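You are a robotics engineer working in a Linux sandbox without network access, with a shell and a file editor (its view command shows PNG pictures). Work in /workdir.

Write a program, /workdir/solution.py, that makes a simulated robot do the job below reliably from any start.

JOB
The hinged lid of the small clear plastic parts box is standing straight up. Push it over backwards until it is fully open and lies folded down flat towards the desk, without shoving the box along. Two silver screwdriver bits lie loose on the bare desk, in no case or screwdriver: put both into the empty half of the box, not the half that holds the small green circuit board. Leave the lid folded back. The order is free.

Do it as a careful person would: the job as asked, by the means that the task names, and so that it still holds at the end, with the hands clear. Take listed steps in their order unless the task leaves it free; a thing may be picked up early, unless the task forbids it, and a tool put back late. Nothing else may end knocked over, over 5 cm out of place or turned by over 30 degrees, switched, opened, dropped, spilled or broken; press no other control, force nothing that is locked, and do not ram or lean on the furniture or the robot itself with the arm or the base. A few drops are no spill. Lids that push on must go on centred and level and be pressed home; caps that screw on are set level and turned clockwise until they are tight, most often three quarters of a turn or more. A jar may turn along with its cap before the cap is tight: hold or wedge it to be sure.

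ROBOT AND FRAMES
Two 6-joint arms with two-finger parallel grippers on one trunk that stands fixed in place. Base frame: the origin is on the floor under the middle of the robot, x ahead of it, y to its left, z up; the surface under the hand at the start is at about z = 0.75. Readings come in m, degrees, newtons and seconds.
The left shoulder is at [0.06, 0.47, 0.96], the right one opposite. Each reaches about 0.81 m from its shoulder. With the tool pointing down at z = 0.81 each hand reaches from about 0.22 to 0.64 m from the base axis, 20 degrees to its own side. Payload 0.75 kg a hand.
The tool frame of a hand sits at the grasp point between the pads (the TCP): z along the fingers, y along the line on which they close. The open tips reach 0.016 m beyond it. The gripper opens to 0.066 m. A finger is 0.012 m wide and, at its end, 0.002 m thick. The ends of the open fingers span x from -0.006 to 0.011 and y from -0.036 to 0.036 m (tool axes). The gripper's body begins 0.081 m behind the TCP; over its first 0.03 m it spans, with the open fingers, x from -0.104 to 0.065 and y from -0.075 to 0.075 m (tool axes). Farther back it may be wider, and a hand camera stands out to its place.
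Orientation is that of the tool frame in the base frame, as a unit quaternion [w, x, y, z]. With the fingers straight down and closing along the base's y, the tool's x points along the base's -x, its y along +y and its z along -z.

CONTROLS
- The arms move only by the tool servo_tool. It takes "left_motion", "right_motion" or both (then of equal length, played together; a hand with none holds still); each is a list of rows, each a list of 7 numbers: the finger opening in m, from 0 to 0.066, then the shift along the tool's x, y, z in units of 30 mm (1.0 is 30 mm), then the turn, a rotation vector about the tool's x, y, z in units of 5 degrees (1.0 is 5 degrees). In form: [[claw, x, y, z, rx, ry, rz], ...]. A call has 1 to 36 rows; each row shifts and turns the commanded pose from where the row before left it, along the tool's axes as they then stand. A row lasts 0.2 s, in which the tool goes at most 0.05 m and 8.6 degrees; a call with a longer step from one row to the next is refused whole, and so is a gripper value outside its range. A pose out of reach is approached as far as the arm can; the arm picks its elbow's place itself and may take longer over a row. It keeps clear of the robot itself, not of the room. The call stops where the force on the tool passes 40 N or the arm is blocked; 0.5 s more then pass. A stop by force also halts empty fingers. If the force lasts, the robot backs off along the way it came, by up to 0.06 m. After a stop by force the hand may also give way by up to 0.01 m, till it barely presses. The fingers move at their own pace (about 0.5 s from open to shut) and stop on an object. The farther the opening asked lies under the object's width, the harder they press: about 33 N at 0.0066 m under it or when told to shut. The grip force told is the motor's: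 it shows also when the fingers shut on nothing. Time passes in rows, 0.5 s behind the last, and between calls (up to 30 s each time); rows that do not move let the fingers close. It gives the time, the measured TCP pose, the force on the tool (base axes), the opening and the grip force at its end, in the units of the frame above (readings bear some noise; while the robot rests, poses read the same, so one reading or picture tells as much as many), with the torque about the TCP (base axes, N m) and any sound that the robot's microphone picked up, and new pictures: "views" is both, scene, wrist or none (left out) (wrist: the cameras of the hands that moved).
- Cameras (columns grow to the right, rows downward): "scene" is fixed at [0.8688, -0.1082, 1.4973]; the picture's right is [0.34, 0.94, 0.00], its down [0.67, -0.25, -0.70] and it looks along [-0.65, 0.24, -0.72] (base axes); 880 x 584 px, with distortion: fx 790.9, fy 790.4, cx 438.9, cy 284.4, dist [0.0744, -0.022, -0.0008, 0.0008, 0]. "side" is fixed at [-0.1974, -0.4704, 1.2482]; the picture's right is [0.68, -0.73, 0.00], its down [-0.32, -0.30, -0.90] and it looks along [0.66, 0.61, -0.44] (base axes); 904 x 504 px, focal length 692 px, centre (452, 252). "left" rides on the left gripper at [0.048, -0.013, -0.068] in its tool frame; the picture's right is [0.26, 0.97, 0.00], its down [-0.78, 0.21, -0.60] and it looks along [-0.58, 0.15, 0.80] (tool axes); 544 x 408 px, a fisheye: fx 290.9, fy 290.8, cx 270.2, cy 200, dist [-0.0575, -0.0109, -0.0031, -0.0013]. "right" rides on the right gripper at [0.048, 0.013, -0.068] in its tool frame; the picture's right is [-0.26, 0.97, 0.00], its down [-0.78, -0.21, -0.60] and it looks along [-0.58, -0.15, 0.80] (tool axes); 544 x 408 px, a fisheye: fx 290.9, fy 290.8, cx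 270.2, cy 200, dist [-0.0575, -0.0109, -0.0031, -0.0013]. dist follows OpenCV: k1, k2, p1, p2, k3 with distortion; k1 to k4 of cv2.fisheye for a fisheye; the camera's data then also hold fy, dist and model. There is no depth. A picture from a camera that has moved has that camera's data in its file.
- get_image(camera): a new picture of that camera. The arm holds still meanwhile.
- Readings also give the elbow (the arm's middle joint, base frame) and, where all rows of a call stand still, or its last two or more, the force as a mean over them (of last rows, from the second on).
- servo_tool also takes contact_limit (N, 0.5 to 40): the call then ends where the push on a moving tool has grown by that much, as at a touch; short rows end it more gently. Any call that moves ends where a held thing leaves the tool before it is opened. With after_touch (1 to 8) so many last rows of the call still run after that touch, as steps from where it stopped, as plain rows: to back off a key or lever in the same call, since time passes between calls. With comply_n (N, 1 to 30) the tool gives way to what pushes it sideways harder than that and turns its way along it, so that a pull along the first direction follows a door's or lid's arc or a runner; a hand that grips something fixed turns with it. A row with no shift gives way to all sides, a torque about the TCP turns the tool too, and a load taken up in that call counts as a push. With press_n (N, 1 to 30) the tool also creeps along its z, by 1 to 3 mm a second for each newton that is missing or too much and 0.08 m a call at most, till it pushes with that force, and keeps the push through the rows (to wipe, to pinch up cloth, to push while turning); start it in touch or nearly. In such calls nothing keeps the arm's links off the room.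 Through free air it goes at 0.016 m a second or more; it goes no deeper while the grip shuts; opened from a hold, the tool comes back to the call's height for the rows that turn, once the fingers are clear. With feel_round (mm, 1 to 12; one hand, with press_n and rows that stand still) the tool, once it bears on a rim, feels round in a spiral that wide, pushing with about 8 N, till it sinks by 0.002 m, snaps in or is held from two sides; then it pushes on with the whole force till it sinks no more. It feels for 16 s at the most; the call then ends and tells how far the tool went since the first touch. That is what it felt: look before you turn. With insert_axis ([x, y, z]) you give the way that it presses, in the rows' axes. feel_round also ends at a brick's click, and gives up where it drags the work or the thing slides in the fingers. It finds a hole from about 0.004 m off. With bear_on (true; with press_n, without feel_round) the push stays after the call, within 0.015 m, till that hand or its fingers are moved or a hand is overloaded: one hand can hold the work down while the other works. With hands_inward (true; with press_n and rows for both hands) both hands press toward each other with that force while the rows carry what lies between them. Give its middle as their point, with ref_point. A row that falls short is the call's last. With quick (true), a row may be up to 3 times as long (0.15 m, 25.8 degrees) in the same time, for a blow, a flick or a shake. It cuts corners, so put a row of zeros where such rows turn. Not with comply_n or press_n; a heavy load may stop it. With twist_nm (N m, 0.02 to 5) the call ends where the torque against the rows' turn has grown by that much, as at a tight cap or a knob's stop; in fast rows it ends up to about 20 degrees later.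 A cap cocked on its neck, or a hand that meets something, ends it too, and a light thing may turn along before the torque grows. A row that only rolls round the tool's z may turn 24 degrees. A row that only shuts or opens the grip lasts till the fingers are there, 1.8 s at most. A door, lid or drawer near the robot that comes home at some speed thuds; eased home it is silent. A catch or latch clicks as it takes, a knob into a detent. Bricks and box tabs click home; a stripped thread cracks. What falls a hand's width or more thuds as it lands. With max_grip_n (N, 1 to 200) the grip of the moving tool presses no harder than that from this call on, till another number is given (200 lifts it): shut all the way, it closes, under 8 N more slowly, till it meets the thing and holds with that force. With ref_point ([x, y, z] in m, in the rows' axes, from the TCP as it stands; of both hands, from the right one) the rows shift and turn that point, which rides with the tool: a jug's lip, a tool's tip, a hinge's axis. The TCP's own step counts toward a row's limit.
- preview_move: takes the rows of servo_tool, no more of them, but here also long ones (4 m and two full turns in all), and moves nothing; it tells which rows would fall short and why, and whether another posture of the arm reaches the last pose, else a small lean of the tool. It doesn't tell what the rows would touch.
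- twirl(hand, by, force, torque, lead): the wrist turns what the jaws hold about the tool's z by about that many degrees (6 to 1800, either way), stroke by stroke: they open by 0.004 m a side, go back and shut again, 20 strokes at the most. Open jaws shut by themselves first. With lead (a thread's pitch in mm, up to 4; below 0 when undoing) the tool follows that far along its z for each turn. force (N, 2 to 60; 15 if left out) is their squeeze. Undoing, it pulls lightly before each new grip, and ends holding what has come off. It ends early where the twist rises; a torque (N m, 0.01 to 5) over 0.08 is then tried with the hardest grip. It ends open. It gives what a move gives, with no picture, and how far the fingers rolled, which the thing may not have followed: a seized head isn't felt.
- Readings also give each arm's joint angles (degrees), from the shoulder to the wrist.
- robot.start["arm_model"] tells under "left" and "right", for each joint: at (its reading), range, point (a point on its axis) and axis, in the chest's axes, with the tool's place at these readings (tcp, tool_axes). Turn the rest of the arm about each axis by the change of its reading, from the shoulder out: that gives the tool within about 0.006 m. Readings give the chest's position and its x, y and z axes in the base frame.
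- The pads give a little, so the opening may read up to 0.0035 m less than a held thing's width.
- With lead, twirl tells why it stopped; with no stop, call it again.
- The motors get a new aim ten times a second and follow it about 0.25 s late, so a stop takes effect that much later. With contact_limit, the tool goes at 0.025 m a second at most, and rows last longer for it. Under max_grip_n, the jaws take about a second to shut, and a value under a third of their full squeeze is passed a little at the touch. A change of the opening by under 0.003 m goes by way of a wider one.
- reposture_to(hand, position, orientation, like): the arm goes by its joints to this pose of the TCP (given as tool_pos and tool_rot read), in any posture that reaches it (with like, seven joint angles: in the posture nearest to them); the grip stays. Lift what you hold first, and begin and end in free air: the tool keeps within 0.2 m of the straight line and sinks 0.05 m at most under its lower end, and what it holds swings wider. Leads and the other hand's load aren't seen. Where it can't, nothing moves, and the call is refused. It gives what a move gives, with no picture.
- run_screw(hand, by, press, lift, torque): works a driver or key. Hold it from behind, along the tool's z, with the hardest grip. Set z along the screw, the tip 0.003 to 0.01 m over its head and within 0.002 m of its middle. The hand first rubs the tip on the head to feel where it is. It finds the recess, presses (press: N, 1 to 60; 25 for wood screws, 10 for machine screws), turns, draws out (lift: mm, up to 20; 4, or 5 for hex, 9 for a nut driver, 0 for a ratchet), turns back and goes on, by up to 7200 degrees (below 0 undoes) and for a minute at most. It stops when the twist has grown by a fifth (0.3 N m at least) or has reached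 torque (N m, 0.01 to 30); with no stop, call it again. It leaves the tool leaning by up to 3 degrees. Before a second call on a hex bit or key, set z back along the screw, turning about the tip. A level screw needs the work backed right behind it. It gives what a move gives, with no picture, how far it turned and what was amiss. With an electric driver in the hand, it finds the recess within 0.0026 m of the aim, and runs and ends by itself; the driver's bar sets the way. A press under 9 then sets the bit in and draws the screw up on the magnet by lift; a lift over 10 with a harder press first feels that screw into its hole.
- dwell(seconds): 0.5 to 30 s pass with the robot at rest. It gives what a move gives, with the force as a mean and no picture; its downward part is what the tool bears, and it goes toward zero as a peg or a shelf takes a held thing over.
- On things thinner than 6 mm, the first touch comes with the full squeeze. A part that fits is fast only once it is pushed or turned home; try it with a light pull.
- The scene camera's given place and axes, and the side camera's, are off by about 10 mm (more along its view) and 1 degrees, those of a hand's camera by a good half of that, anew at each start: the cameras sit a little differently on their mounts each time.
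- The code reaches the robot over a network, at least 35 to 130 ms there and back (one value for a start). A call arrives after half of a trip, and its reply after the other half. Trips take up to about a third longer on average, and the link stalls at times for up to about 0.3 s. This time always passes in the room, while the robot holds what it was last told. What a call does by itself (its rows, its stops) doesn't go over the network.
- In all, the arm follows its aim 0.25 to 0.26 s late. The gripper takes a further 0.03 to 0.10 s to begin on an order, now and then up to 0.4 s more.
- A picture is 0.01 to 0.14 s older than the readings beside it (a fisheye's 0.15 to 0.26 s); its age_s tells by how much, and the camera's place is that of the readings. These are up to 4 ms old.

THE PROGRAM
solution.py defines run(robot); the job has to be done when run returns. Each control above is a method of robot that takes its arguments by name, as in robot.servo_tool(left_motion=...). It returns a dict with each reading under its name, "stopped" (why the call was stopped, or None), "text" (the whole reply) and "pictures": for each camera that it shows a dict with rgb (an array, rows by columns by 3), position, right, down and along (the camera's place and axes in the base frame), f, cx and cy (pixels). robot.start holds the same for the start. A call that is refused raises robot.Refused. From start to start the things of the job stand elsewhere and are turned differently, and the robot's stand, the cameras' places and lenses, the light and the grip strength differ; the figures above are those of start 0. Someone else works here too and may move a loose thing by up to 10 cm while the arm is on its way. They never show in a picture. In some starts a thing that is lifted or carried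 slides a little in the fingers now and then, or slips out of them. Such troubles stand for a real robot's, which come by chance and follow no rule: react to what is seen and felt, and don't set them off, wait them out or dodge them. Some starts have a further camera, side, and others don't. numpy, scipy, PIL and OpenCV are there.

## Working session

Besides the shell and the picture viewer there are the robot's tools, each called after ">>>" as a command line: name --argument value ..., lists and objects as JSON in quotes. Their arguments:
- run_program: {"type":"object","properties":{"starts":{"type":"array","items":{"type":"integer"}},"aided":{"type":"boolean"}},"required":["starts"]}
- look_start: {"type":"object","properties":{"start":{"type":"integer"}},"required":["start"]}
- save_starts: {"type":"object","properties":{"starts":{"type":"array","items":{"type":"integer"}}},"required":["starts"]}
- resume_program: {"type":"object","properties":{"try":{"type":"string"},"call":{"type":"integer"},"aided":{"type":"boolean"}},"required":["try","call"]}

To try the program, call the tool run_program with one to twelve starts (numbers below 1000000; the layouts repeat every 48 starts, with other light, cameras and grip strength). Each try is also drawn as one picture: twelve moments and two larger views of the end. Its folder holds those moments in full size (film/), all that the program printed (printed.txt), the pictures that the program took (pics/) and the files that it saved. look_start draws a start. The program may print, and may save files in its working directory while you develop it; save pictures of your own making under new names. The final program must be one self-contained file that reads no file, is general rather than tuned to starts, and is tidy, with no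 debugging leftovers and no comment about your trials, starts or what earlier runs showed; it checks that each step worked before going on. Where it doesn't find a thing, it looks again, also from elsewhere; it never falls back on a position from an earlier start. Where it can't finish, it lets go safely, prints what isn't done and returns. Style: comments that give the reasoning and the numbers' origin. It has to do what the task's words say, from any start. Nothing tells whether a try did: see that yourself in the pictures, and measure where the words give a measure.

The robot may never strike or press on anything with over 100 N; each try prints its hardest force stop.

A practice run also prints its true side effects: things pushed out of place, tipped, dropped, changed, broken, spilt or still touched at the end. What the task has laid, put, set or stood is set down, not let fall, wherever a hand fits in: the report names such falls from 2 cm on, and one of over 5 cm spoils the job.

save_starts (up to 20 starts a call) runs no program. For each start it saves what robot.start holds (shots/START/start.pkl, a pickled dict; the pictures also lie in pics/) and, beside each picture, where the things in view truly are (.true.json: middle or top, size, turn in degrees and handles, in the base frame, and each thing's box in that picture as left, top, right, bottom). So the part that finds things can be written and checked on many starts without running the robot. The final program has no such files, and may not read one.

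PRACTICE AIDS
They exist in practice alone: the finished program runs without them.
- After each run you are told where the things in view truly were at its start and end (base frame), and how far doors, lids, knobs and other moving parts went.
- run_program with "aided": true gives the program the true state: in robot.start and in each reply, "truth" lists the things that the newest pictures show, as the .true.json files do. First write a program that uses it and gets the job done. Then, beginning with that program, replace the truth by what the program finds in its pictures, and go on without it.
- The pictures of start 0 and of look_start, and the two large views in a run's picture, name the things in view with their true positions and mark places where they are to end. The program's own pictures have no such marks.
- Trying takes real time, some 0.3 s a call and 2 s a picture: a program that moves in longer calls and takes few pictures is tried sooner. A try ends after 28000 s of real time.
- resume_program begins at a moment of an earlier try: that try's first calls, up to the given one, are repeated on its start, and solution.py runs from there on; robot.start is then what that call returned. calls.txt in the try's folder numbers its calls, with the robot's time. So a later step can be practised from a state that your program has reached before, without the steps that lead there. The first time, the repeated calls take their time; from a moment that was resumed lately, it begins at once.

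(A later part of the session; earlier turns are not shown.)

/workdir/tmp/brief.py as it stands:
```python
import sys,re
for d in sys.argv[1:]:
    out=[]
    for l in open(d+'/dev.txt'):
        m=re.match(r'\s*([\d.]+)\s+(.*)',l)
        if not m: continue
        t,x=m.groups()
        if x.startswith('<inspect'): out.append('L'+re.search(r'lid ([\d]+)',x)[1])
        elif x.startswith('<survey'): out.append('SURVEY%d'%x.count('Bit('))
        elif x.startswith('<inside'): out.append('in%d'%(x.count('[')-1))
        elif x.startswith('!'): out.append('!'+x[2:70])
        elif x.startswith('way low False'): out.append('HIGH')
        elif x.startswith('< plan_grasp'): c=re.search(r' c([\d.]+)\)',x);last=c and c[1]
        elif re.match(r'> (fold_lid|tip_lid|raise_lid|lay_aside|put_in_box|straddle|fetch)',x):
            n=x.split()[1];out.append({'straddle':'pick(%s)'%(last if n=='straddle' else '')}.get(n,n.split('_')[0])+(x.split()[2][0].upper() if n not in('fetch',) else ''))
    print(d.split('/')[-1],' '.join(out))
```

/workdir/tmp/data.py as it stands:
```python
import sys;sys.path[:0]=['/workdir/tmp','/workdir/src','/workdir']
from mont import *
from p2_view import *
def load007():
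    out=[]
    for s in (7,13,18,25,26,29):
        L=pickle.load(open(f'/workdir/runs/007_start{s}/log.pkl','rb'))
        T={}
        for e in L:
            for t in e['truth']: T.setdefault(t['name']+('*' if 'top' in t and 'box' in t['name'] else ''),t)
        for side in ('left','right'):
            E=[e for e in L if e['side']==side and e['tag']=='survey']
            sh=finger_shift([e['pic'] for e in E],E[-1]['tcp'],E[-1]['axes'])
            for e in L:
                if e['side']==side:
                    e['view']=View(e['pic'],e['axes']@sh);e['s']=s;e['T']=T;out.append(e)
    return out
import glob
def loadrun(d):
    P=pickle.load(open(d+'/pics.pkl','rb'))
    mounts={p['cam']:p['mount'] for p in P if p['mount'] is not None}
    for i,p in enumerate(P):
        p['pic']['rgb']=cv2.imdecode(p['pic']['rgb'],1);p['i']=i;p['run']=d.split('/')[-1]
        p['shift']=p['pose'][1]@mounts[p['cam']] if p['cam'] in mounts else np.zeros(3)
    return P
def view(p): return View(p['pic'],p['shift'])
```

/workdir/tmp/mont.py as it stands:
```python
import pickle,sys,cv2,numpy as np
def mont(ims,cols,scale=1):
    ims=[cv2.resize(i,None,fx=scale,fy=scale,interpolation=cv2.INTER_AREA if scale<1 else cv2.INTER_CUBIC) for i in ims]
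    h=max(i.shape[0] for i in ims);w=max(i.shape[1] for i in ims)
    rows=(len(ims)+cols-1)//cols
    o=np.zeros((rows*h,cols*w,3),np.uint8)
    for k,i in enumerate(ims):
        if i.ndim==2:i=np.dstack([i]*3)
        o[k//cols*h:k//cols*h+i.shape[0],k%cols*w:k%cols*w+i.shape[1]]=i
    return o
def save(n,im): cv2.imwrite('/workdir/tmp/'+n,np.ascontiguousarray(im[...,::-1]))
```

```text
truly, at the end (base frame, m): clear parts box lid middle [0.436, -0.164, 0.78], turned to 170.0 degrees (shut 0.0, open 170.0); 1.8 mm flat bit middle [0.39, -0.093, 0.754], turned -170.0 degrees; clear parts box top [0.396, -0.093, 0.752], turned -172.0 degrees; 1.8 mm cross bit middle [0.408, -0.105, 0.754], turned 7.0 degrees; front left second propeller blade middle [0.409, 0.36, 0.821], turned to 0.0 degrees (shut 0.0, open 360.0); front left first propeller blade middle [0.41, 0.369, 0.819], turned to 0.0 degrees (shut 0.0, open 360.0); rear left first propeller blade middle [0.302, 0.352, 0.799], turned to 0.0 degrees (shut 0.0, open 360.0); chipped propeller blade middle [0.283, 0.348, 0.8], turned to -0.0 degrees (shut 0.0, open 360.0); front left motor middle [0.421, 0.388, 0.814], turned to -0.0 degrees (shut 0.0, open 360.0); soldering station middle [0.385, -0.35, 0.796], turned 90.0 degrees; rear left motor middle [0.292, 0.377, 0.793], turned to 0.0 degrees (shut 0.0, open 360.0); rear left drone arm middle [0.307, 0.359, 0.784], turned to 0.0 degrees (shut 0.0, open 100.0); front left drone arm middle [0.417, 0.374, 0.8], turned to 0.0 degrees (shut 0.0, open 100.0); camera drone middle [0.387, 0.295, 0.789], turned -87.0 degrees; 4.8 mm nut driver bit middle [0.302, 0.325, 0.767], turned -89.0 degrees; 5 mm nut driver bit middle [0.301, 0.316, 0.767], turned -89.0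 degrees
truly, parts that move: clear parts box lid turns from 0 (shut) to 170 (open) degrees: 94.8 at the start, 94.8 to 170 on the way, 170 at the end; rear right second propeller blade turns from 0 (shut) to 360 (open) degrees: -0 at the start, -0 to -0 on the way, -0 at the end; tool roll pocket flap turns from 150 (shut) to 0 (open) degrees: -0 at the start, -0 to -0 on the way, -0 at the end; front right second propeller blade turns from 0 (shut) to 360 (open) degrees: -0 at the start, -0 to -0 on the way, -0 at the end; rear right first propeller blade turns from 0 (shut) to 360 (open) degrees: 0 at the start, 0 to 0 on the way, 0 at the end; rear right motor turns from 0 (shut) to 360 (open) degrees: 0 at the start, 0 to 0 on the way, 0 at the end; battery door turns from 75 (shut) to 0 (open) degrees: -0 at the start, -0 to -0 on the way, -0 at the end; front right motor turns from 0 (shut) to 360 (open) degrees: 0 at the start, 0 to 0 on the way, 0 at the end
Done: the lid lies flat and both bits are in the box.

start 173: the program ran to its end; ended at 391 s after 284 calls; force stops 0; side effects: none; picture: runs/018_start173/film.png
truly, at the start (base frame, m): clear parts box lid middle [0.478, -0.071, 0.811], turned to 94.8 degrees (shut 0.0, open 170.0); 1.8 mm flat bit middle [0.399, -0.227, 0.752], turned -60.0 degrees; clear parts box top [0.507, -0.113, 0.752], turned 0.0 degrees; 1.8 mm cross bit middle [0.606, 0.204, 0.752], turned 174.0 degrees; rear right second propeller blade middle [0.363, 0.164, 0.8], turned to -0.0 degrees (shut 0.0, open 360.0); rear right first propeller blade middle [0.389, 0.198, 0.8], turned to 0.0 degrees (shut 0.0, open 360.0); rear right motor middle [0.362, 0.197, 0.794], turned to 0.0 degrees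 (shut 0.0, open 360.0); front right second propeller blade middle [0.496, 0.182, 0.821], turned to -0.0 degrees (shut 0.0, open 360.0); battery door middle [0.391, 0.157, 0.76], turned to -0.0 degrees (shut 75.0, open 0.0); rear right drone arm middle [0.373, 0.219, 0.785], turned to 0.0 degrees (shut 0.0, open 100.0); soldering station middle [0.435, -0.35, 0.796], turned 90.0 degrees; tool roll pocket flap middle [0.427, 0.041, 0.758], turned to -0.0 degrees (shut 150.0, open 0.0); pry tool middle [0.461, 0.112, 0.771], turned -90.0 degrees; front right motor middle [0.488, 0.212, 0.815], turned to 0.0 degrees (shut 0.0, open 360.0); drone top cover middle [0.461, 0.163, 0.766], turned 97.0 degrees; front right first propeller blade middle [0.513, 0.22, 0.821], turned to -0.0 degrees (shut 0.0, open 360.0)
truly, at the end (base frame, m): clear parts box lid middle [0.47, -0.04, 0.78], turned to 170.0 degrees (shut 0.0, open 170.0); 1.8 mm flat bit middle [0.505, -0.114, 0.754], turned -176.0 degrees; clear parts box top [0.503, -0.114, 0.752], turned 3.0 degrees; 1.8 mm cross bit middle [0.351, -0.1, 0.752], turned -101.0 degrees; chipped propeller blade middle [0.333, 0.348, 0.8], turned to -0.0 degrees (shut 0.0, open 360.0); rear left first propeller blade middle [0.353, 0.352, 0.799], turned to 0.0 degrees (shut 0.0, open 360.0); rear left motor middle [0.342, 0.377, 0.793], turned to 0.0 degrees (shut 0.0, open 360.0); rear left drone arm middle [0.357, 0.359, 0.784], turned to 0.0 degrees (shut 0.0, open 100.0); front left second propeller blade middle [0.459, 0.359, 0.821], turned to 0.0 degrees (shut 0.0, open 360.0); front left first propeller blade middle [0.46, 0.369, 0.819], turned to 0.0 degrees (shut 0.0, open 360.0); screw of the front left second propeller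 blade middle [0.475, 0.383, 0.822], turned -90.0 degrees; soldering station middle [0.435, -0.35, 0.796], turned 90.0 degrees; screw of the front left first propeller blade middle [0.472, 0.393, 0.82], turned -90.0 degrees; front left motor middle [0.471, 0.388, 0.814], turned to -0.0 degrees (shut 0.0, open 360.0); 4.8 mm nut driver bit middle [0.352, 0.325, 0.767], turned -89.0 degrees; 5 mm nut driver bit middle [0.351, 0.316, 0.767], turned -89.0 degrees
truly, parts that move: clear parts box lid turns from 0 (shut) to 170 (open) degrees: 94.8 at the start, 94.8 to 170 on the way, 170 at the end; rear right second propeller blade turns from 0 (shut) to 360 (open) degrees: -0 at the start, -0 to -0 on the way, -0 at the end; rear right first propeller blade turns from 0 (shut) to 360 (open) degrees: 0 at the start, 0 to 0 on the way, 0 at the end; rear right motor turns from 0 (shut) to 360 (open) degrees: 0 at the start, 0 to 0 on the way, 0 at the end; front right second propeller blade turns from 0 (shut) to 360 (open) degrees: -0 at the start, -0 to -0 on the way, -0 at the end; battery door turns from 75 (shut) to 0 (open) degrees: -0 at the start, -0 to -0 on the way, -0 at the end; rear right drone arm turns from 0 (shut) to 100 (open) degrees: 0 at the start, 0 to 0 on the way, 0 at the end; tool roll pocket flap turns from 150 (shut) to 0 (open) degrees: -0 at the start, -0 to -0 on the way, -0 at the end
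Setback: the fingers missed the bit.
Setback: the bit is no longer where it was.
Not done: of the two bits, 1 went into the box and 1 show there.

start 174: the program ran to its end; ended at 239 s after 162 calls; force stops 0; side effects: none; picture: runs/018_start174/film.png
truly, at the start (base frame, m): clear parts box lid middle [0.527, -0.094, 0.811], turned to 94.8 degrees (shut 0.0, open 170.0); 1.8 mm flat bit middle [0.349, -0.227, 0.752], turned -60.0 degrees; clear parts box top [0.505, -0.14, 0.752], turned -61.0 degrees; 1.8 mm cross bit middle [0.556, 0.204, 0.752], turned 174.0 degrees; soldering station middle [0.385, -0.35, 0.796], turned 90.0 degrees; temperature dial middle [0.453, -0.33, 0.775], turned to -0.0 degrees (shut -60.0, open 60.0); soldering station power button middle [0.444, -0.381, 0.783], slid to -0.0 (shut 0.0, open 0.002); rear right second propeller blade middle [0.313, 0.164, 0.8], turned to -0.0 degrees (shut 0.0, open 360.0); soldering iron middle [0.578, -0.273, 0.787], turned -90.0 degrees; soldering iron stand middle [0.571, -0.272, 0.777], turned -90.0 degrees; brass wool pot middle [0.562, -0.39, 0.767], turned -90.0 degrees; soldering station plug middle [0.422, -0.56, 0.835], turned 180.0 degrees; rear right first propeller blade middle [0.339, 0.198, 0.8], turned to 0.0 degrees (shut 0.0, open 360.0); rear right motor middle [0.312, 0.197, 0.794], turned to 0.0 degrees (shut 0.0, open 360.0); soldering station cord middle [0.403, -0.49, 0.762]; front right second propeller blade middle [0.446, 0.182, 0.821], turned to -0.0 degrees (shut 0.0, open 360.0)
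truly, at the end (base frame, m): clear parts box lid middle [0.557, -0.078, 0.78], turned to 170.0 degrees (shut 0.0, open 170.0); 1.8 mm flat bit middle [0.512, -0.15, 0.754], turned 119.0 degrees; clear parts box top [0.504, -0.141, 0.752], turned -62.0 degrees; 1.8 mm cross bit middle [0.517, -0.132, 0.754], turned 119.0 degrees; front left second propeller blade middle [0.409, 0.359, 0.821], turned to 0.0 degrees (shut 0.0, open 360.0); front left first propeller blade middle [0.41, 0.369, 0.819], turned to 0.0 degrees (shut 0.0, open 360.0); rear left first propeller blade middle [0.303, 0.352, 0.799], turned to 0.0 degrees (shut 0.0, open 360.0); front left motor middle [0.421, 0.388, 0.814], turned to -0.0 degrees (shut 0.0, open 360.0); chipped propeller blade middle [0.283, 0.348, 0.8], turned to -0.0 degrees (shut 0.0, open 360.0); soldering station middle [0.385, -0.35, 0.796], turned 90.0 degrees; rear left motor middle [0.292, 0.377, 0.793], turned to 0.0 degrees (shut 0.0, open 360.0); front left drone arm middle [0.417, 0.374, 0.8], turned to 0.0 degrees (shut 0.0, open 100.0); rear left drone arm middle [0.307, 0.359, 0.784], turned to 0.0 degrees (shut 0.0, open 100.0); camera drone middle [0.387, 0.294, 0.789], turned -87.0 degrees; 4.8 mm nut driver bit middle [0.302, 0.325, 0.767], turned -89.0 degrees; 5 mm nut driver bit middle [0.301, 0.316, 0.767], turned -89.0 degrees
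truly, parts that move: clear parts box lid turns from 0 (shut) to 170 (open) degrees: 94.8 at the start, 94.8 to 170 on the way, 170 at the end; temperature dial turns from -60 (shut) to 60 (open) degrees: -0 at the start, -0 to -0 on the way, -0 at the end; soldering station power button slides from 0 (shut) to 2 (open) mm: -0 at the start, -0 to -0 on the way, -0 at the end; rear right second propeller blade turns from 0 (shut) to 360 (open) degrees: -0 at the start, -0 to -0 on the way, -0 at the end; rear right first propeller blade turns from 0 (shut) to 360 (open) degrees: 0 at the start, 0 to 0 on the way, 0 at the end; rear right motor turns from 0 (shut) to 360 (open) degrees: 0 at the start, 0 to 0 on the way, 0 at the end; front right second propeller blade turns from 0 (shut) to 360 (open) degrees: -0 at the start, -0 to -0 on the way, -0 at the end; tool roll pocket flap turns from 150 (shut) to 0 (open) degrees: -0 at the start, -0 to -0 on the way, -0 at the end
Done: the lid lies flat and both bits are in the box.

start 182: the program ran to its end; ended at 427 s after 290 calls; force stops 0; side effects: none; picture: runs/018_start182/film.png
truly, at the start (base frame, m): clear parts box lid middle [0.407, -0.112, 0.811], turned to 94.8 degrees (shut 0.0, open 170.0); 1.8 mm flat bit middle [0.349, -0.227, 0.752], turned -60.0 degrees; clear parts box top [0.431, -0.157, 0.752], turned -7.0 degrees; 1.8 mm cross bit middle [0.556, 0.204, 0.752], turned 174.0 degrees; soldering station middle [0.385, -0.35, 0.796], turned 90.0 degrees; temperature dial middle [0.453, -0.33, 0.775], turned to -0.0 degrees (shut -60.0, open 60.0); soldering station power button middle [0.444, -0.381, 0.783], slid to -0.0 (shut 0.0, open 0.002); soldering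 iron middle [0.578, -0.273, 0.787], turned -90.0 degrees; clear parts box middle [0.401, -0.153, 0.761], turned -7.0 degrees; soldering iron stand middle [0.571, -0.272, 0.777], turned -90.0 degrees; rear right second propeller blade middle [0.313, 0.164, 0.8], turned to -0.0 degrees (shut 0.0, open 360.0); spare motor board middle [0.371, -0.148, 0.755], turned 83.0 degrees; brass wool pot middle [0.562, -0.39, 0.767], turned -90.0 degrees; rear right first propeller blade middle [0.339, 0.198, 0.8], turned to 0.0 degrees (shut 0.0, open 360.0); rear right motor middle [0.312, 0.197, 0.794], turned to 0.0 degrees (shut 0.0, open 360.0); soldering iron lead middle [0.598, -0.239, 0.755]
truly, at the end (base frame, m): clear parts box lid middle [0.411, -0.078, 0.78], turned to 170.0 degrees (shut 0.0, open 170.0); 1.8 mm flat bit middle [0.434, -0.151, 0.754], turned 174.0 degrees; clear parts box top [0.431, -0.157, 0.752], turned -7.0 degrees; 1.8 mm cross bit middle [0.296, -0.095, 0.752], turned 87.0 degrees; front left second propeller blade middle [0.409, 0.359, 0.821], turned to 0.0 degrees (shut 0.0, open 360.0); front left first propeller blade middle [0.41, 0.369, 0.819], turned to 0.0 degrees (shut 0.0, open 360.0); rear left first propeller blade middle [0.303, 0.352, 0.799], turned to 0.0 degrees (shut 0.0, open 360.0); chipped propeller blade middle [0.283, 0.348, 0.8], turned to -0.0 degrees (shut 0.0, open 360.0); soldering station middle [0.385, -0.35, 0.796], turned 90.0 degrees; front left motor middle [0.421, 0.388, 0.814], turned to -0.0 degrees (shut 0.0, open 360.0); rear left motor middle [0.292, 0.377, 0.793], turned to 0.0 degrees (shut 0.0, open 360.0); rear left drone arm middle [0.307, 0.359, 0.784], turned to 0.0 degrees (shut 0.0, open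 100.0); front left drone arm middle [0.417, 0.374, 0.8], turned to 0.0 degrees (shut 0.0, open 100.0); camera drone middle [0.387, 0.294, 0.789], turned -87.0 degrees; 4.8 mm nut driver bit middle [0.302, 0.325, 0.767], turned -89.0 degrees; 5 mm nut driver bit middle [0.301, 0.316, 0.767], turned -89.0 degrees
truly, parts that move: clear parts box lid turns from 0 (shut) to 170 (open) degrees: 94.8 at the start, 94.8 to 170 on the way, 170 at the end; temperature dial turns from -60 (shut) to 60 (open) degrees: -0 at the start, -0 to -0 on the way, -0 at the end; soldering station power button slides from 0 (shut) to 2 (open) mm: -0 at the start, -0 to -0 on the way, -0 at the end; rear right second propeller blade turns from 0 (shut) to 360 (open) degrees: -0 at the start, -0 to -0 on the way, -0 at the end; rear right first propeller blade turns from 0 (shut) to 360 (open) degrees: 0 at the start, 0 to 0 on the way, 0 at the end; rear right motor turns from 0 (shut) to 360 (open) degrees: 0 at the start, 0 to 0 on the way, 0 at the end; chipped propeller blade turns from 0 (shut) to 360 (open) degrees: -0 at the start, -0 to -0 on the way, -0 at the end; rear left first propeller blade turns from 0 (shut) to 360 (open) degrees: 0 at the start, 0 to 0 on the way, 0 at the end
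Setback: the fingers missed the bit.
Not done: of the two bits, 1 went into the box and 1 show there.

start 133: the program ran to its end; ended at 379 s after 246 calls; force stops 0; side effects: none; picture: runs/018_start133/film.png
truly, at the start (base frame, m): clear parts box lid middle [0.374, -0.194, 0.811], turned to 94.8 degrees (shut 0.0, open 170.0); 1.8 mm flat bit middle [0.299, -0.227, 0.752], turned -60.0 degrees; clear parts box top [0.347, -0.151, 0.752], turned 176.0 degrees; 1.8 mm cross bit middle [0.506, 0.204, 0.752], turned 174.0 degrees; front right second propeller blade middle [0.396, 0.182, 0.821], turned to -0.0 degrees (shut 0.0, open 360.0); tool roll pocket flap middle [0.327, 0.041, 0.758], turned to -0.0 degrees (shut 150.0, open 0.0); pry tool middle [0.361, 0.112, 0.771], turned -90.0 degrees; soldering station plug middle [0.372, -0.56, 0.835], turned 180.0 degrees; small bit case middle [0.408, 0.07, 0.757], turned -61.0 degrees; 3.2 mm hex bit middle [0.443, 0.054, 0.765], turned -61.0 degrees; fume fan plug middle [0.468, -0.56, 0.835], turned 180.0 degrees; rear right second propeller blade middle [0.263, 0.164, 0.8], turned to -0.0 degrees (shut 0.0, open 360.0); 3.1 mm star bit middle [0.442, 0.076, 0.765], turned -61.0 degrees; 3.2 mm star bit middle [0.445, 0.07, 0.765], turned -61.0 degrees; 2.7 mm hex bit middle [0.439, 0.082, 0.765], turned -61.0 degrees; 3.7 mm flat bit middle [0.449, 0.064, 0.765], turned -61.0 degrees
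truly, at the end (base frame, m): clear parts box lid middle [0.369, -0.226, 0.78], turned to 170.0 degrees (shut 0.0, open 170.0); 1.8 mm flat bit middle [0.325, -0.159, 0.754], turned 5.0 degrees; clear parts box top [0.331, -0.154, 0.752], turned -174.0 degrees; 1.8 mm cross bit middle [0.331, -0.164, 0.754], turned 3.0 degrees; front left second propeller blade middle [0.359, 0.359, 0.821], turned to 0.0 degrees (shut 0.0, open 360.0); front left first propeller blade middle [0.36, 0.369, 0.819], turned to 0.0 degrees (shut 0.0, open 360.0); front left motor middle [0.371, 0.388, 0.814], turned to -0.0 degrees (shut 0.0, open 360.0); front left drone arm middle [0.367, 0.374, 0.8], turned to 0.0 degrees (shut 0.0, open 100.0); soldering station middle [0.335, -0.35, 0.796], turned 90.0 degrees; rear left first propeller blade middle [0.253, 0.352, 0.799], turned to 0.0 degrees (shut 0.0, open 360.0); chipped propeller blade middle [0.233, 0.348, 0.8], turned to -0.0 degrees (shut 0.0, open 360.0); camera drone middle [0.337, 0.294, 0.789], turned -87.0 degrees; rear left motor middle [0.242, 0.377, 0.793], turned to 0.0 degrees (shut 0.0, open 360.0); rear left drone arm middle [0.257, 0.359, 0.784], turned to 0.0 degrees (shut 0.0, open 100.0); drone camera middle [0.401, 0.304, 0.791], turned to 0.0 degrees (shut 0.0, open -85.0); soldering station power button middle [0.394, -0.381, 0.783], slid to -0.0 (shut 0.0, open 0.002)
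truly, parts that move: clear parts box lid turns from 0 (shut) to 170 (open) degrees: 94.8 at the start, 67.8 to 170 on the way, 170 at the end; front right second propeller blade turns from 0 (shut) to 360 (open) degrees: -0 at the start, -0 to -0 on the way, -0 at the end; tool roll pocket flap turns from 150 (shut) to 0 (open) degrees: -0 at the start, -0 to -0 on the way, -0 at the end; rear right second propeller blade turns from 0 (shut) to 360 (open) degrees: -0 at the start, -0 to -0 on the way, -0 at the end; soldering station power button slides from 0 (shut) to 2 (open) mm: -0 at the start, -0 to -0 on the way, -0 at the end; temperature dial turns from -60 (shut) to 60 (open) degrees: -0 at the start, -0 to -0 on the way, -0 at the end; chipped propeller blade turns from 0 (shut) to 360 (open) degrees: -0 at the start, -0 to -0 on the way, -0 at the end; rear left first propeller blade turns from 0 (shut) to 360 (open) degrees: 0 at the start, 0 to 0 on the way, 0 at the end
Done: the lid lies flat and both bits are in the box.
```

```bash
cd /workdir; python tmp/brief.py runs/018*; awk '/> lay_aside/{f=1} f' runs/018_start173/dev.txt | cut -c1-190 | head -95
```

```text
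018_start120 SURVEY4 L91 L92 foldR L170 fetch pick(10.5)L putL in1 fetch pick(9.2)R putR in2
018_start133 SURVEY4 L91 L91 tipR L65 pick(15.6)R layR L66 L65 raiseR L96 L96 foldR L168 fetch pick(3.5)R putR in1 fetch pick(6.7)L layL fetch pick(3.1)R putR in2
018_start141 SURVEY2 L92 L92 tipR L64 pick(9.7)R !pick Trouble('the fingers missed the bit') L65 pick(7.9)R !pick Trouble('the fingers missed the bit') L64 pick(7.3)R layR L65 L64 raiseR L94 L94 foldR L157 L165 foldR fetch pick(0.2)R putR in1 fetch pick(34.1)L putL in2
018_start145 SURVEY2 L93 L93 tipR L63 pick(19.0)R layR L62 L62 raiseR L97 L99 foldR L170 fetch pick(1.4)R putR in1 fetch pick(8.6)L putL in2
018_start148 SURVEY4 L92 L91 tipR L60 L62 raiseR L95 L93 tipR L62 L62 raiseR L95 L95 tipR L62 pick(17.0)R layR L61 L61 raiseR L93 L96 foldR L168 fetch pick(0.0)R putR in1 fetch pick(4.5)L putL in2
018_start153 SURVEY2 L94 L92 tipR L59 pick(13.4)R layR L60 L60 raiseR L96 L96 foldR L167 fetch pick(11.0)L putL in1 fetch pick(6.7)L putL in2
018_start154 SURVEY3 L92 L92 tipR L61 pick(11.2)R !pick Trouble('the fingers missed the bit') L60 pick(9.9)R layR L61 L61 raiseR L96 L95 foldR L170 fetch pick(0.2)R putR in1 fetch pick(10.5)L putL !put_in_box Trouble('the box is no longer where it was') putL in2
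018_start173 SURVEY2 L93 L93 foldR L170 fetch pick(5.2)R putR in1 fetch pick(30.7)L layL fetch pick(8.1)R !pick Trouble('the fingers missed the bit') fetch !pick Trouble('the bit is no longer where it was') fetch SURVEY1 fetch SURVEY1 fetch SURVEY1 fetch
018_start174 SURVEY4 L92 L94 foldR L170 fetch pick(6.6)R putR in1 fetch pick(5.3)L layL fetch pick(3.4)R putR in2
018_start182 SURVEY2 L94 L94 foldR L170 fetch pick(9.0)R putR in1 fetch pick(7.7)L layL fetch pick(15.6)R !pick Trouble('the fingers missed the bit') fetch fetch SURVEY1 fetch SURVEY4 fetch fetch fetch fetch SURVEY4 fetch fetch fetch fetch
 162.8   > lay_aside  left
 162.8    < plan_stopover Pose([0.3650 -0.1050 0.7530] yaw-130 lean[ -2. -26.] c111.8)
 162.8    > carry  left Pose([0.3650 -0.1050 0.7530] yaw-130 lean[ -2. -26.] c111.8)
 162.8     way low True 20
 171.5     . l [0.3837 -0.0836 0.7913] w0.0035 g3 [-12.8, 18.9, 4.1]  
 172.7     . l [0.3693 -0.1035 0.7900] w0.0035 g3 [-13.3, 22.6, 4.5]  
 172.7    > set_down  left Pose([0.3650 -0.1050 0.7530] yaw-130 lean[ -2. -26.] c111.8)
 175.4     . l [0.3663 -0.1054 0.7590] w0.0035 g4 [-10.3, 14.2, 5.3]  
 175.4     > lower left 0.744
 176.4      . l [0.3669 -0.1064 0.7588] w0.0035 g4 [-12.3, 19.1, 6.0]  
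 177.3      . l [0.3673 -0.1069 0.7584] w0.0035 g3 [-5.4, 8.8, 7.0]  
 178.2      . l [0.3675 -0.1069 0.7578] w0.0035 g3 [-12.6, 19.9, 6.7]  
 179.2      . l [0.3677 -0.1072 0.7578] w0.0035 g3 [-12.3, 19.7, 9.6]  
 180.2     . l [0.3674 -0.1073 0.7579] w0.0035 g4 [-1.6, 1.6, -2.5]  
 181.1     . l [0.3682 -0.1072 0.7593] w0.0077 g0 [9.7, -13.3, -0.8]  
 182.0     . l [0.3681 -0.1070 0.7591] w0.0107 g0 [8.3, -13.1, -1.3]  
 182.0  > fetch  Bit([0.3650 -0.1050] ax230 q1.00)
 185.2   . l [0.3666 -0.1052 0.8813] w0.0107 g0 [3.1, -4.8, -7.0]  
 190.6   . l [0.3303 0.3583 0.9770] w0.0660 g0 [12.7, -5.6, 1.3]  
 193.7   . r [0.3642 -0.1060 0.8848] w0.0660 g0 [-11.4, -13.4, -1.6]  
 193.7   > bits_near  right [0.3650 -0.1050 0.7520] 0.130
 193.7    pic 38 lid 170.0 [0.472, -0.078, 0.773] 3.0 f [0.505, -0.114, 0.754] c [0.362, -0.114, 0.752]
 193.7   < bits_near [Bit([0.3633 -0.1111] ax45 q0.18)]
 193.7   > pick  right Bit([0.3633 -0.1111] ax45 q0.18)
 193.7    < plan_grasp Pose([0.3633 -0.1111 0.7500] yaw-180 lean[-20.   4.] c8.1)
 199.3    . r [0.3640 -0.1112 0.8852] w0.0298 g0 [-12.9, -10.5, -1.1]  
 201.3    . r [0.3629 -0.1115 0.8252] w0.0298 g0 [2.8, 2.9, 5.5]  
 201.3    > bits_near  right [0.3633 -0.1111 0.7520] 0.025
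 201.3     pic 39 lid 170.0 [0.472, -0.078, 0.773] 3.0 f [0.505, -0.114, 0.754] c [0.362, -0.114, 0.752]
 201.3    < bits_near [Bit([0.3602 -0.1077] ax46 q0.18)]
 202.9    . r [0.3603 -0.1076 0.7950] w0.0298 g0 [2.7, 2.2, 4.6]  
 202.9    pic 40 lid 170.0 [0.472, -0.078, 0.773] 3.0 f [0.505, -0.114, 0.754] c [0.362, -0.114, 0.752]
 202.9    < trace_bit [Bit([0.3593 -0.1090] ax46 q0.88), 2.515]
 204.4    . r [0.3587 -0.1095 0.7718] w0.0298 g0 [2.3, 1.7, 4.4]  
 204.4    pic 41 lid 170.0 [0.472, -0.078, 0.773] 3.0 f [0.505, -0.114, 0.754] c [0.362, -0.114, 0.752]
 204.4    < trace_bit [Bit([0.3588 -0.1088] ax43 q0.80), 2.590]
 204.4    > straddle  right Bit([0.3588 -0.1088] ax43 q0.80) Pose([0.3633 -0.1111 0.7500] yaw-180 lean[-20.   4.] c8.1) 0.004
 206.6     . r [0.3629 -0.1046 0.7574] w0.0280 g0 [3.1, 2.1, 4.9]  
 206.6     > lower right 0.742
 207.6      . r [0.3623 -0.1052 0.7559] w0.0281 g0 [3.6, 1.8, 9.4]  
 208.5      . r [0.3623 -0.1052 0.7558] w0.0279 g0 [3.7, 1.4, 10.2]  
 208.5     pic 42 lid 170.0 [0.472, -0.078, 0.773] 3.0 f [0.505, -0.114, 0.754] c [0.362, -0.114, 0.752]
 208.5     < trace_bit [Bit([0.3651 -0.1054] ax40 q0.61), -1.783]
 209.9     . r [0.3612 -0.1060 0.7624] w0.0275 g0 [0.0, 0.6, -8.3]  
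 212.1     . r [0.3658 -0.1032 0.7600] w0.0275 g0 [-2.5, -1.6, 4.7]  
 212.1     > lower right 0.742
 213.1      . r [0.3652 -0.1039 0.7571] w0.0275 g0 [-2.9, -2.7, 4.4]  
 214.0      . r [0.3652 -0.1043 0.7560] w0.0282 g0 [-7.4, -6.9, 6.9]  
 214.9      . r [0.3652 -0.1041 0.7559] w0.0282 g1 [-6.1, -5.3, 10.2]  
 214.9     pic 43 lid 170.0 [0.472, -0.078, 0.773] 3.0 f [0.505, -0.114, 0.754] c [0.362, -0.114, 0.752]
 214.9     < trace_bit [None, 0.000]
 216.2    . r [0.3662 -0.1047 0.7556] w0.0095 g2 [-3.3, -5.3, 10.8]  
 216.2    > lower right 0.754
 217.1     . r [0.3662 -0.1046 0.7555] w0.0096 g2 [-2.2, -4.2, 12.5]  
 218.1     . r [0.3662 -0.1045 0.7555] w0.0098 g3 [-2.6, -5.6, 14.2]  
 219.2    . r [0.3686 -0.1028 0.7555] w0.0022 g2 [-3.7, -4.3, 12.2]  
 221.0    . r [0.3671 -0.1040 0.7898] w0.0015 g0 [-0.1, 0.0, -8.5]  
 222.1    . r [0.3672 -0.1037 0.7903] w0.0116 g0 [3.1, 1.6, -6.4]  
 222.1   ! pick Trouble('the fingers missed the bit')
 222.1  > fetch  Bit([0.3633 -0.1111] ax45 q0.18)
 224.7   . r [0.3677 -0.1033 0.8845] w0.0116 g0 [-0.6, -0.7, -8.3]  
 230.1   . r [0.3602 -0.1105 0.8859] w0.0658 g0 [13.4, 15.5, -1.8]  
 230.1   > bits_near  right [0.3633 -0.1111 0.7520] 0.130
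 230.1    pic 44 lid 170.0 [0.472, -0.078, 0.773] 3.0 f [0.505, -0.114, 0.754] c [0.351, -0.1, 0.752]
 230.1   < bits_near [Bit([0.3560 -0.1001] ax166 q0.09)]
 230.1   > pick  right Bit([0.3560 -0.1001] ax166 q0.09)
 230.1    < plan_grasp Pose([0.3560 -0.1001 0.7500] yaw166 lean[-23.  10.] c15.2)
 235.3    . r [0.3580 -0.1004 0.8869] w0.0299 g0 [-14.2, -11.9, -2.0]  
 237.3    . r [0.3569 -0.1009 0.8246] w0.0299 g0 [3.3, 2.4, 5.1]  
 237.3    > bits_near  right [0.3560 -0.1001 0.7520] 0.025
 237.3     pic 45 lid 170.0 [0.472, -0.078, 0.773] 3.0 f [0.505, -0.114, 0.754] c [0.351, -0.1, 0.752]
 237.3    < bits_near []
 238.7    . r [0.3563 -0.0997 0.7960] w0.0299 g0 [3.0, 1.5, 5.6]  
 238.7    pic 46 lid 170.0 [0.472, -0.078, 0.773] 3.0 f [0.505, -0.114, 0.754] c [0.351, -0.1, 0.752]
 238.7    < trace_bit [Bit([0.3559 -0.0953] ax169 q0.63), 0.835]
 240.1    . r [0.3536 -0.0946 0.7719] w0.0299 g0 [-10.9, -11.2, 5.6]  
 240.1    pic 47 lid 170.0 [0.472, -0.078, 0.773] 3.0 f [0.505, -0.114, 0.754] c [0.351, -0.1, 0.752]
 240.1    < trace_bit [None, 0.000]
 240.1   ! pick Trouble('the bit is no longer where it was')
 240.1  > fetch  Bit([0.3560 -0.1001] ax166 q0.09)
 243.2   . r [0.3527 -0.0944 0.8820] w0.0299 g0 [-2.1, -0.2, -7.5]  
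 248.2   . r [0.3564 -0.1015 0.8856] w0.0659 g0 [11.5, 13.5, -2.2]  
 248.2   > bits_near  right [0.3560 -0.1001 0.7520] 0.130
 248.2    pic 48 lid 170.0 [0.472, -0.078, 0.773] 3.0 f [0.505, -0.114, 0.754] c [0.351, -0.1, 0.752]
 248.2   < bits_near []
 248.2  > survey 
 289.9  <survey Box([0.4640 -0.0697] 2) [Bit([0.3533 -0.0835] ax165 q0.07)] ['[0.0012 -0.0002 0.0021]', '[-0.0020 -0.0039 -0.0004]']
 289.9  > fetch  Bit([0.3533 -0.0835] ax165 q0.07)
 292.8   . r [0.3541 -0.0830 0.8861] w0.0659 g0 [-1.3, -2.0, 4.0]  
 292.8   > bits_near  right [0.3533 -0.0835 0.7520] 0.130
 292.8    pic 65 lid 170.0 [0.472, -0.078, 0.773] 3.0 f [0.505, -0.114, 0.754] c [0.351, -0.1, 0.752]
 292.8   < bits_near []
 292.8  > survey 
 333.1  <survey Box([0.4656 -0.0722] 4) [Bit([0.5640 0.1793] ax162 q0.06)] ['[0.0012 -0.0002 0.0021]', '[-0.0020 -0.0039 -0.0004]']
 333.1  > fetch  Bit([0.5640 0.1793] ax162 q0.06)
```

```bash
cd /workdir && awk '/> lay_aside/{f=1} f' runs/018_start182/dev.txt | cut -c1-190 | grep -v '^ *[0-9.]* *\. [lr] \[.* 0\.[89]' | head -62; cd tmp; cat > c7.py <<'E'
from data import *
ims=[]
for r,idx in [a.split(':') for a in sys.argv[1:]]:
    P=loadrun('/workdir/runs/'+r)
    for i in idx.split(','):
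        im=P[int(i)]['pic']['rgb'].copy();cv2.putText(im,r[-3:]+' '+i,(5,20),0,0.7,(255,255,0),2);ims.append(im[:300])
save('a.png',mont(ims,4,0.72))
E
python c7.py 018_start173:38,41,42,43,44,46,47,48
```

```text
 168.3   > lay_aside  left
 168.3    < plan_stopover Pose([0.3100 -0.1000 0.7530] yaw-124 lean[-11. -22.] c101.1)
 168.3    > carry  left Pose([0.3100 -0.1000 0.7530] yaw-124 lean[-11. -22.] c101.1)
 168.3     way low True 23
 177.3     . l [0.3241 -0.0895 0.7954] w0.0043 g5 [-13.5, 22.4, 2.5]  
 178.4     . l [0.3155 -0.0996 0.7946] w0.0043 g5 [-14.8, 24.0, 2.3]  
 178.4    > set_down  left Pose([0.3100 -0.1000 0.7530] yaw-124 lean[-11. -22.] c101.1)
 181.4     . l [0.3113 -0.0985 0.7569] w0.0043 g5 [-3.9, 3.5, 4.6]  
 181.4     > lower left 0.744
 182.4      . l [0.3115 -0.0985 0.7555] w0.0043 g6 [2.5, -3.9, 3.9]  
 183.4      . l [0.3108 -0.0974 0.7507] w0.0043 g6 [-6.7, 10.2, 5.5]  
 184.4      . l [0.3105 -0.0970 0.7492] w0.0043 g6 [-6.7, 11.0, 6.3]  
 185.4      . l [0.3108 -0.0977 0.7491] w0.0039 g4 [-7.6, 11.5, 6.6]  
 186.4      . l [0.3110 -0.0983 0.7484] w0.0039 g5 [-7.8, 13.5, 8.4]  
 187.5     . l [0.3102 -0.0988 0.7491] w0.0040 g4 [-7.3, 9.9, -0.4]  
 189.0     . l [0.3096 -0.0986 0.7488] w0.0078 g0 [-8.5, 13.0, 1.4]  
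 190.4     . l [0.3098 -0.0985 0.7488] w0.0106 g0 [3.3, -4.6, -0.3]  
 190.4  > fetch  Bit([0.3100 -0.1000] ax236 q1.00)
 202.4   > bits_near  right [0.3100 -0.1000 0.7520] 0.130
 202.4    pic 37 lid 170.0 [0.407, -0.116, 0.773] -7.0 f [0.434, -0.151, 0.754] c [0.308, -0.104, 0.752]
 202.4   < bits_near [Bit([0.3072 -0.0985] ax49 q0.18)]
 202.4   > pick  right Bit([0.3072 -0.0985] ax49 q0.18)
 202.4    < plan_grasp Pose([0.3072 -0.0985 0.7500] yaw-176 lean[-15.   3.] c15.6)
 210.0    > bits_near  right [0.3072 -0.0985 0.7520] 0.025
 210.0     pic 38 lid 170.0 [0.407, -0.116, 0.773] -7.0 f [0.434, -0.151, 0.754] c [0.308, -0.104, 0.752]
 210.0    < bits_near [Bit([0.3079 -0.0948] ax51 q0.17)]
 211.8    . r [0.3073 -0.0947 0.7954] w0.0297 g0 [1.3, -0.5, 5.5]  
 211.8    pic 39 lid 170.0 [0.407, -0.116, 0.773] -7.0 f [0.434, -0.151, 0.754] c [0.308, -0.104, 0.752]
 211.8    < trace_bit [Bit([0.3055 -0.0961] ax51 q0.92), 1.644]
 213.4    . r [0.3061 -0.0948 0.7723] w0.0297 g0 [3.5, 2.6, 5.0]  
 213.4    pic 40 lid 170.0 [0.407, -0.116, 0.773] -7.0 f [0.434, -0.151, 0.754] c [0.308, -0.104, 0.752]
 213.4    < trace_bit [Bit([0.3053 -0.0963] ax51 q0.89), 1.924]
 213.4    > straddle  right Bit([0.3053 -0.0963] ax51 q0.89) Pose([0.3072 -0.0985 0.7500] yaw-176 lean[-15.   3.] c15.6) 0.004
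 215.7     . r [0.3072 -0.0934 0.7572] w0.0287 g0 [-9.8, -12.7, 4.8]  
 215.7     > lower right 0.742
 216.7      . r [0.3073 -0.0934 0.7552] w0.0287 g0 [-9.6, -12.3, 4.9]  
 217.7      . r [0.3082 -0.0928 0.7535] w0.0288 g0 [-5.9, -8.7, 5.5]  
 218.8      . r [0.3082 -0.0927 0.7534] w0.0289 g1 [-8.0, -9.3, 7.7]  
 219.8      . r [0.3083 -0.0925 0.7534] w0.0293 g2 [-9.0, -11.3, 11.4]  
 219.8     pic 41 lid 170.0 [0.407, -0.116, 0.773] -7.0 f [0.434, -0.151, 0.754] c [0.308, -0.104, 0.752]
 219.8     < trace_bit [Bit([0.3107 -0.0903] ax45 q0.66), 2.114]
 221.5     . r [0.3061 -0.0935 0.7622] w0.0286 g0 [0.2, 0.0, -8.0]  
 223.9     . r [0.3124 -0.0866 0.7599] w0.0286 g0 [2.0, 2.1, 4.8]  
 223.9     > lower right 0.742
 224.9      . r [0.3122 -0.0869 0.7587] w0.0286 g0 [0.3, 1.7, 5.5]  
 225.9      . r [0.3119 -0.0876 0.7559] w0.0286 g0 [-0.9, -1.3, 4.1]  
 226.9      . r [0.3121 -0.0874 0.7536] w0.0286 g0 [-0.2, -0.9, 4.7]  
 227.9      . r [0.3123 -0.0873 0.7532] w0.0288 g1 [-0.7, -1.5, 8.0]  
 228.9      . r [0.3123 -0.0872 0.7532] w0.0289 g1 [-4.6, -6.6, 10.6]  
 228.9     pic 42 lid 170.0 [0.407, -0.116, 0.773] -7.0 f [0.434, -0.151, 0.754] c [0.308, -0.104, 0.752]
 228.9     < trace_bit [None, 0.000]
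 230.2    . r [0.3130 -0.0889 0.7531] w0.0086 g1 [-7.2, -10.1, 10.1]  
 230.2    > lower right 0.751
 231.2     . r [0.3131 -0.0888 0.7530] w0.0087 g2 [-3.7, -6.2, 12.6]  
 232.2     . r [0.3131 -0.0886 0.7530] w0.0086 g3 [-5.5, -7.8, 17.3]  
 233.6    . r [0.3143 -0.0878 0.7530] w0.0033 g2 [-4.1, -6.7, 15.4]  
 235.4    . r [0.3122 -0.0887 0.7892] w0.0023 g0 [-1.6, -3.1, -8.4]  
 236.6    . r [0.3128 -0.0879 0.7907] w0.0123 g0 [5.0, 4.7, -6.4]  
 236.6   ! pick Trouble('the fingers missed the bit')
 236.6  > fetch  Bit([0.3072 -0.0985] ax49 q0.18)
 244.7   > bits_near  right [0.3072 -0.0985 0.7520] 0.130
 244.7    pic 43 lid 170.0 [0.407, -0.116, 0.773] -7.0 f [0.434, -0.151, 0.754] c [0.296, -0.095, 0.752]
```

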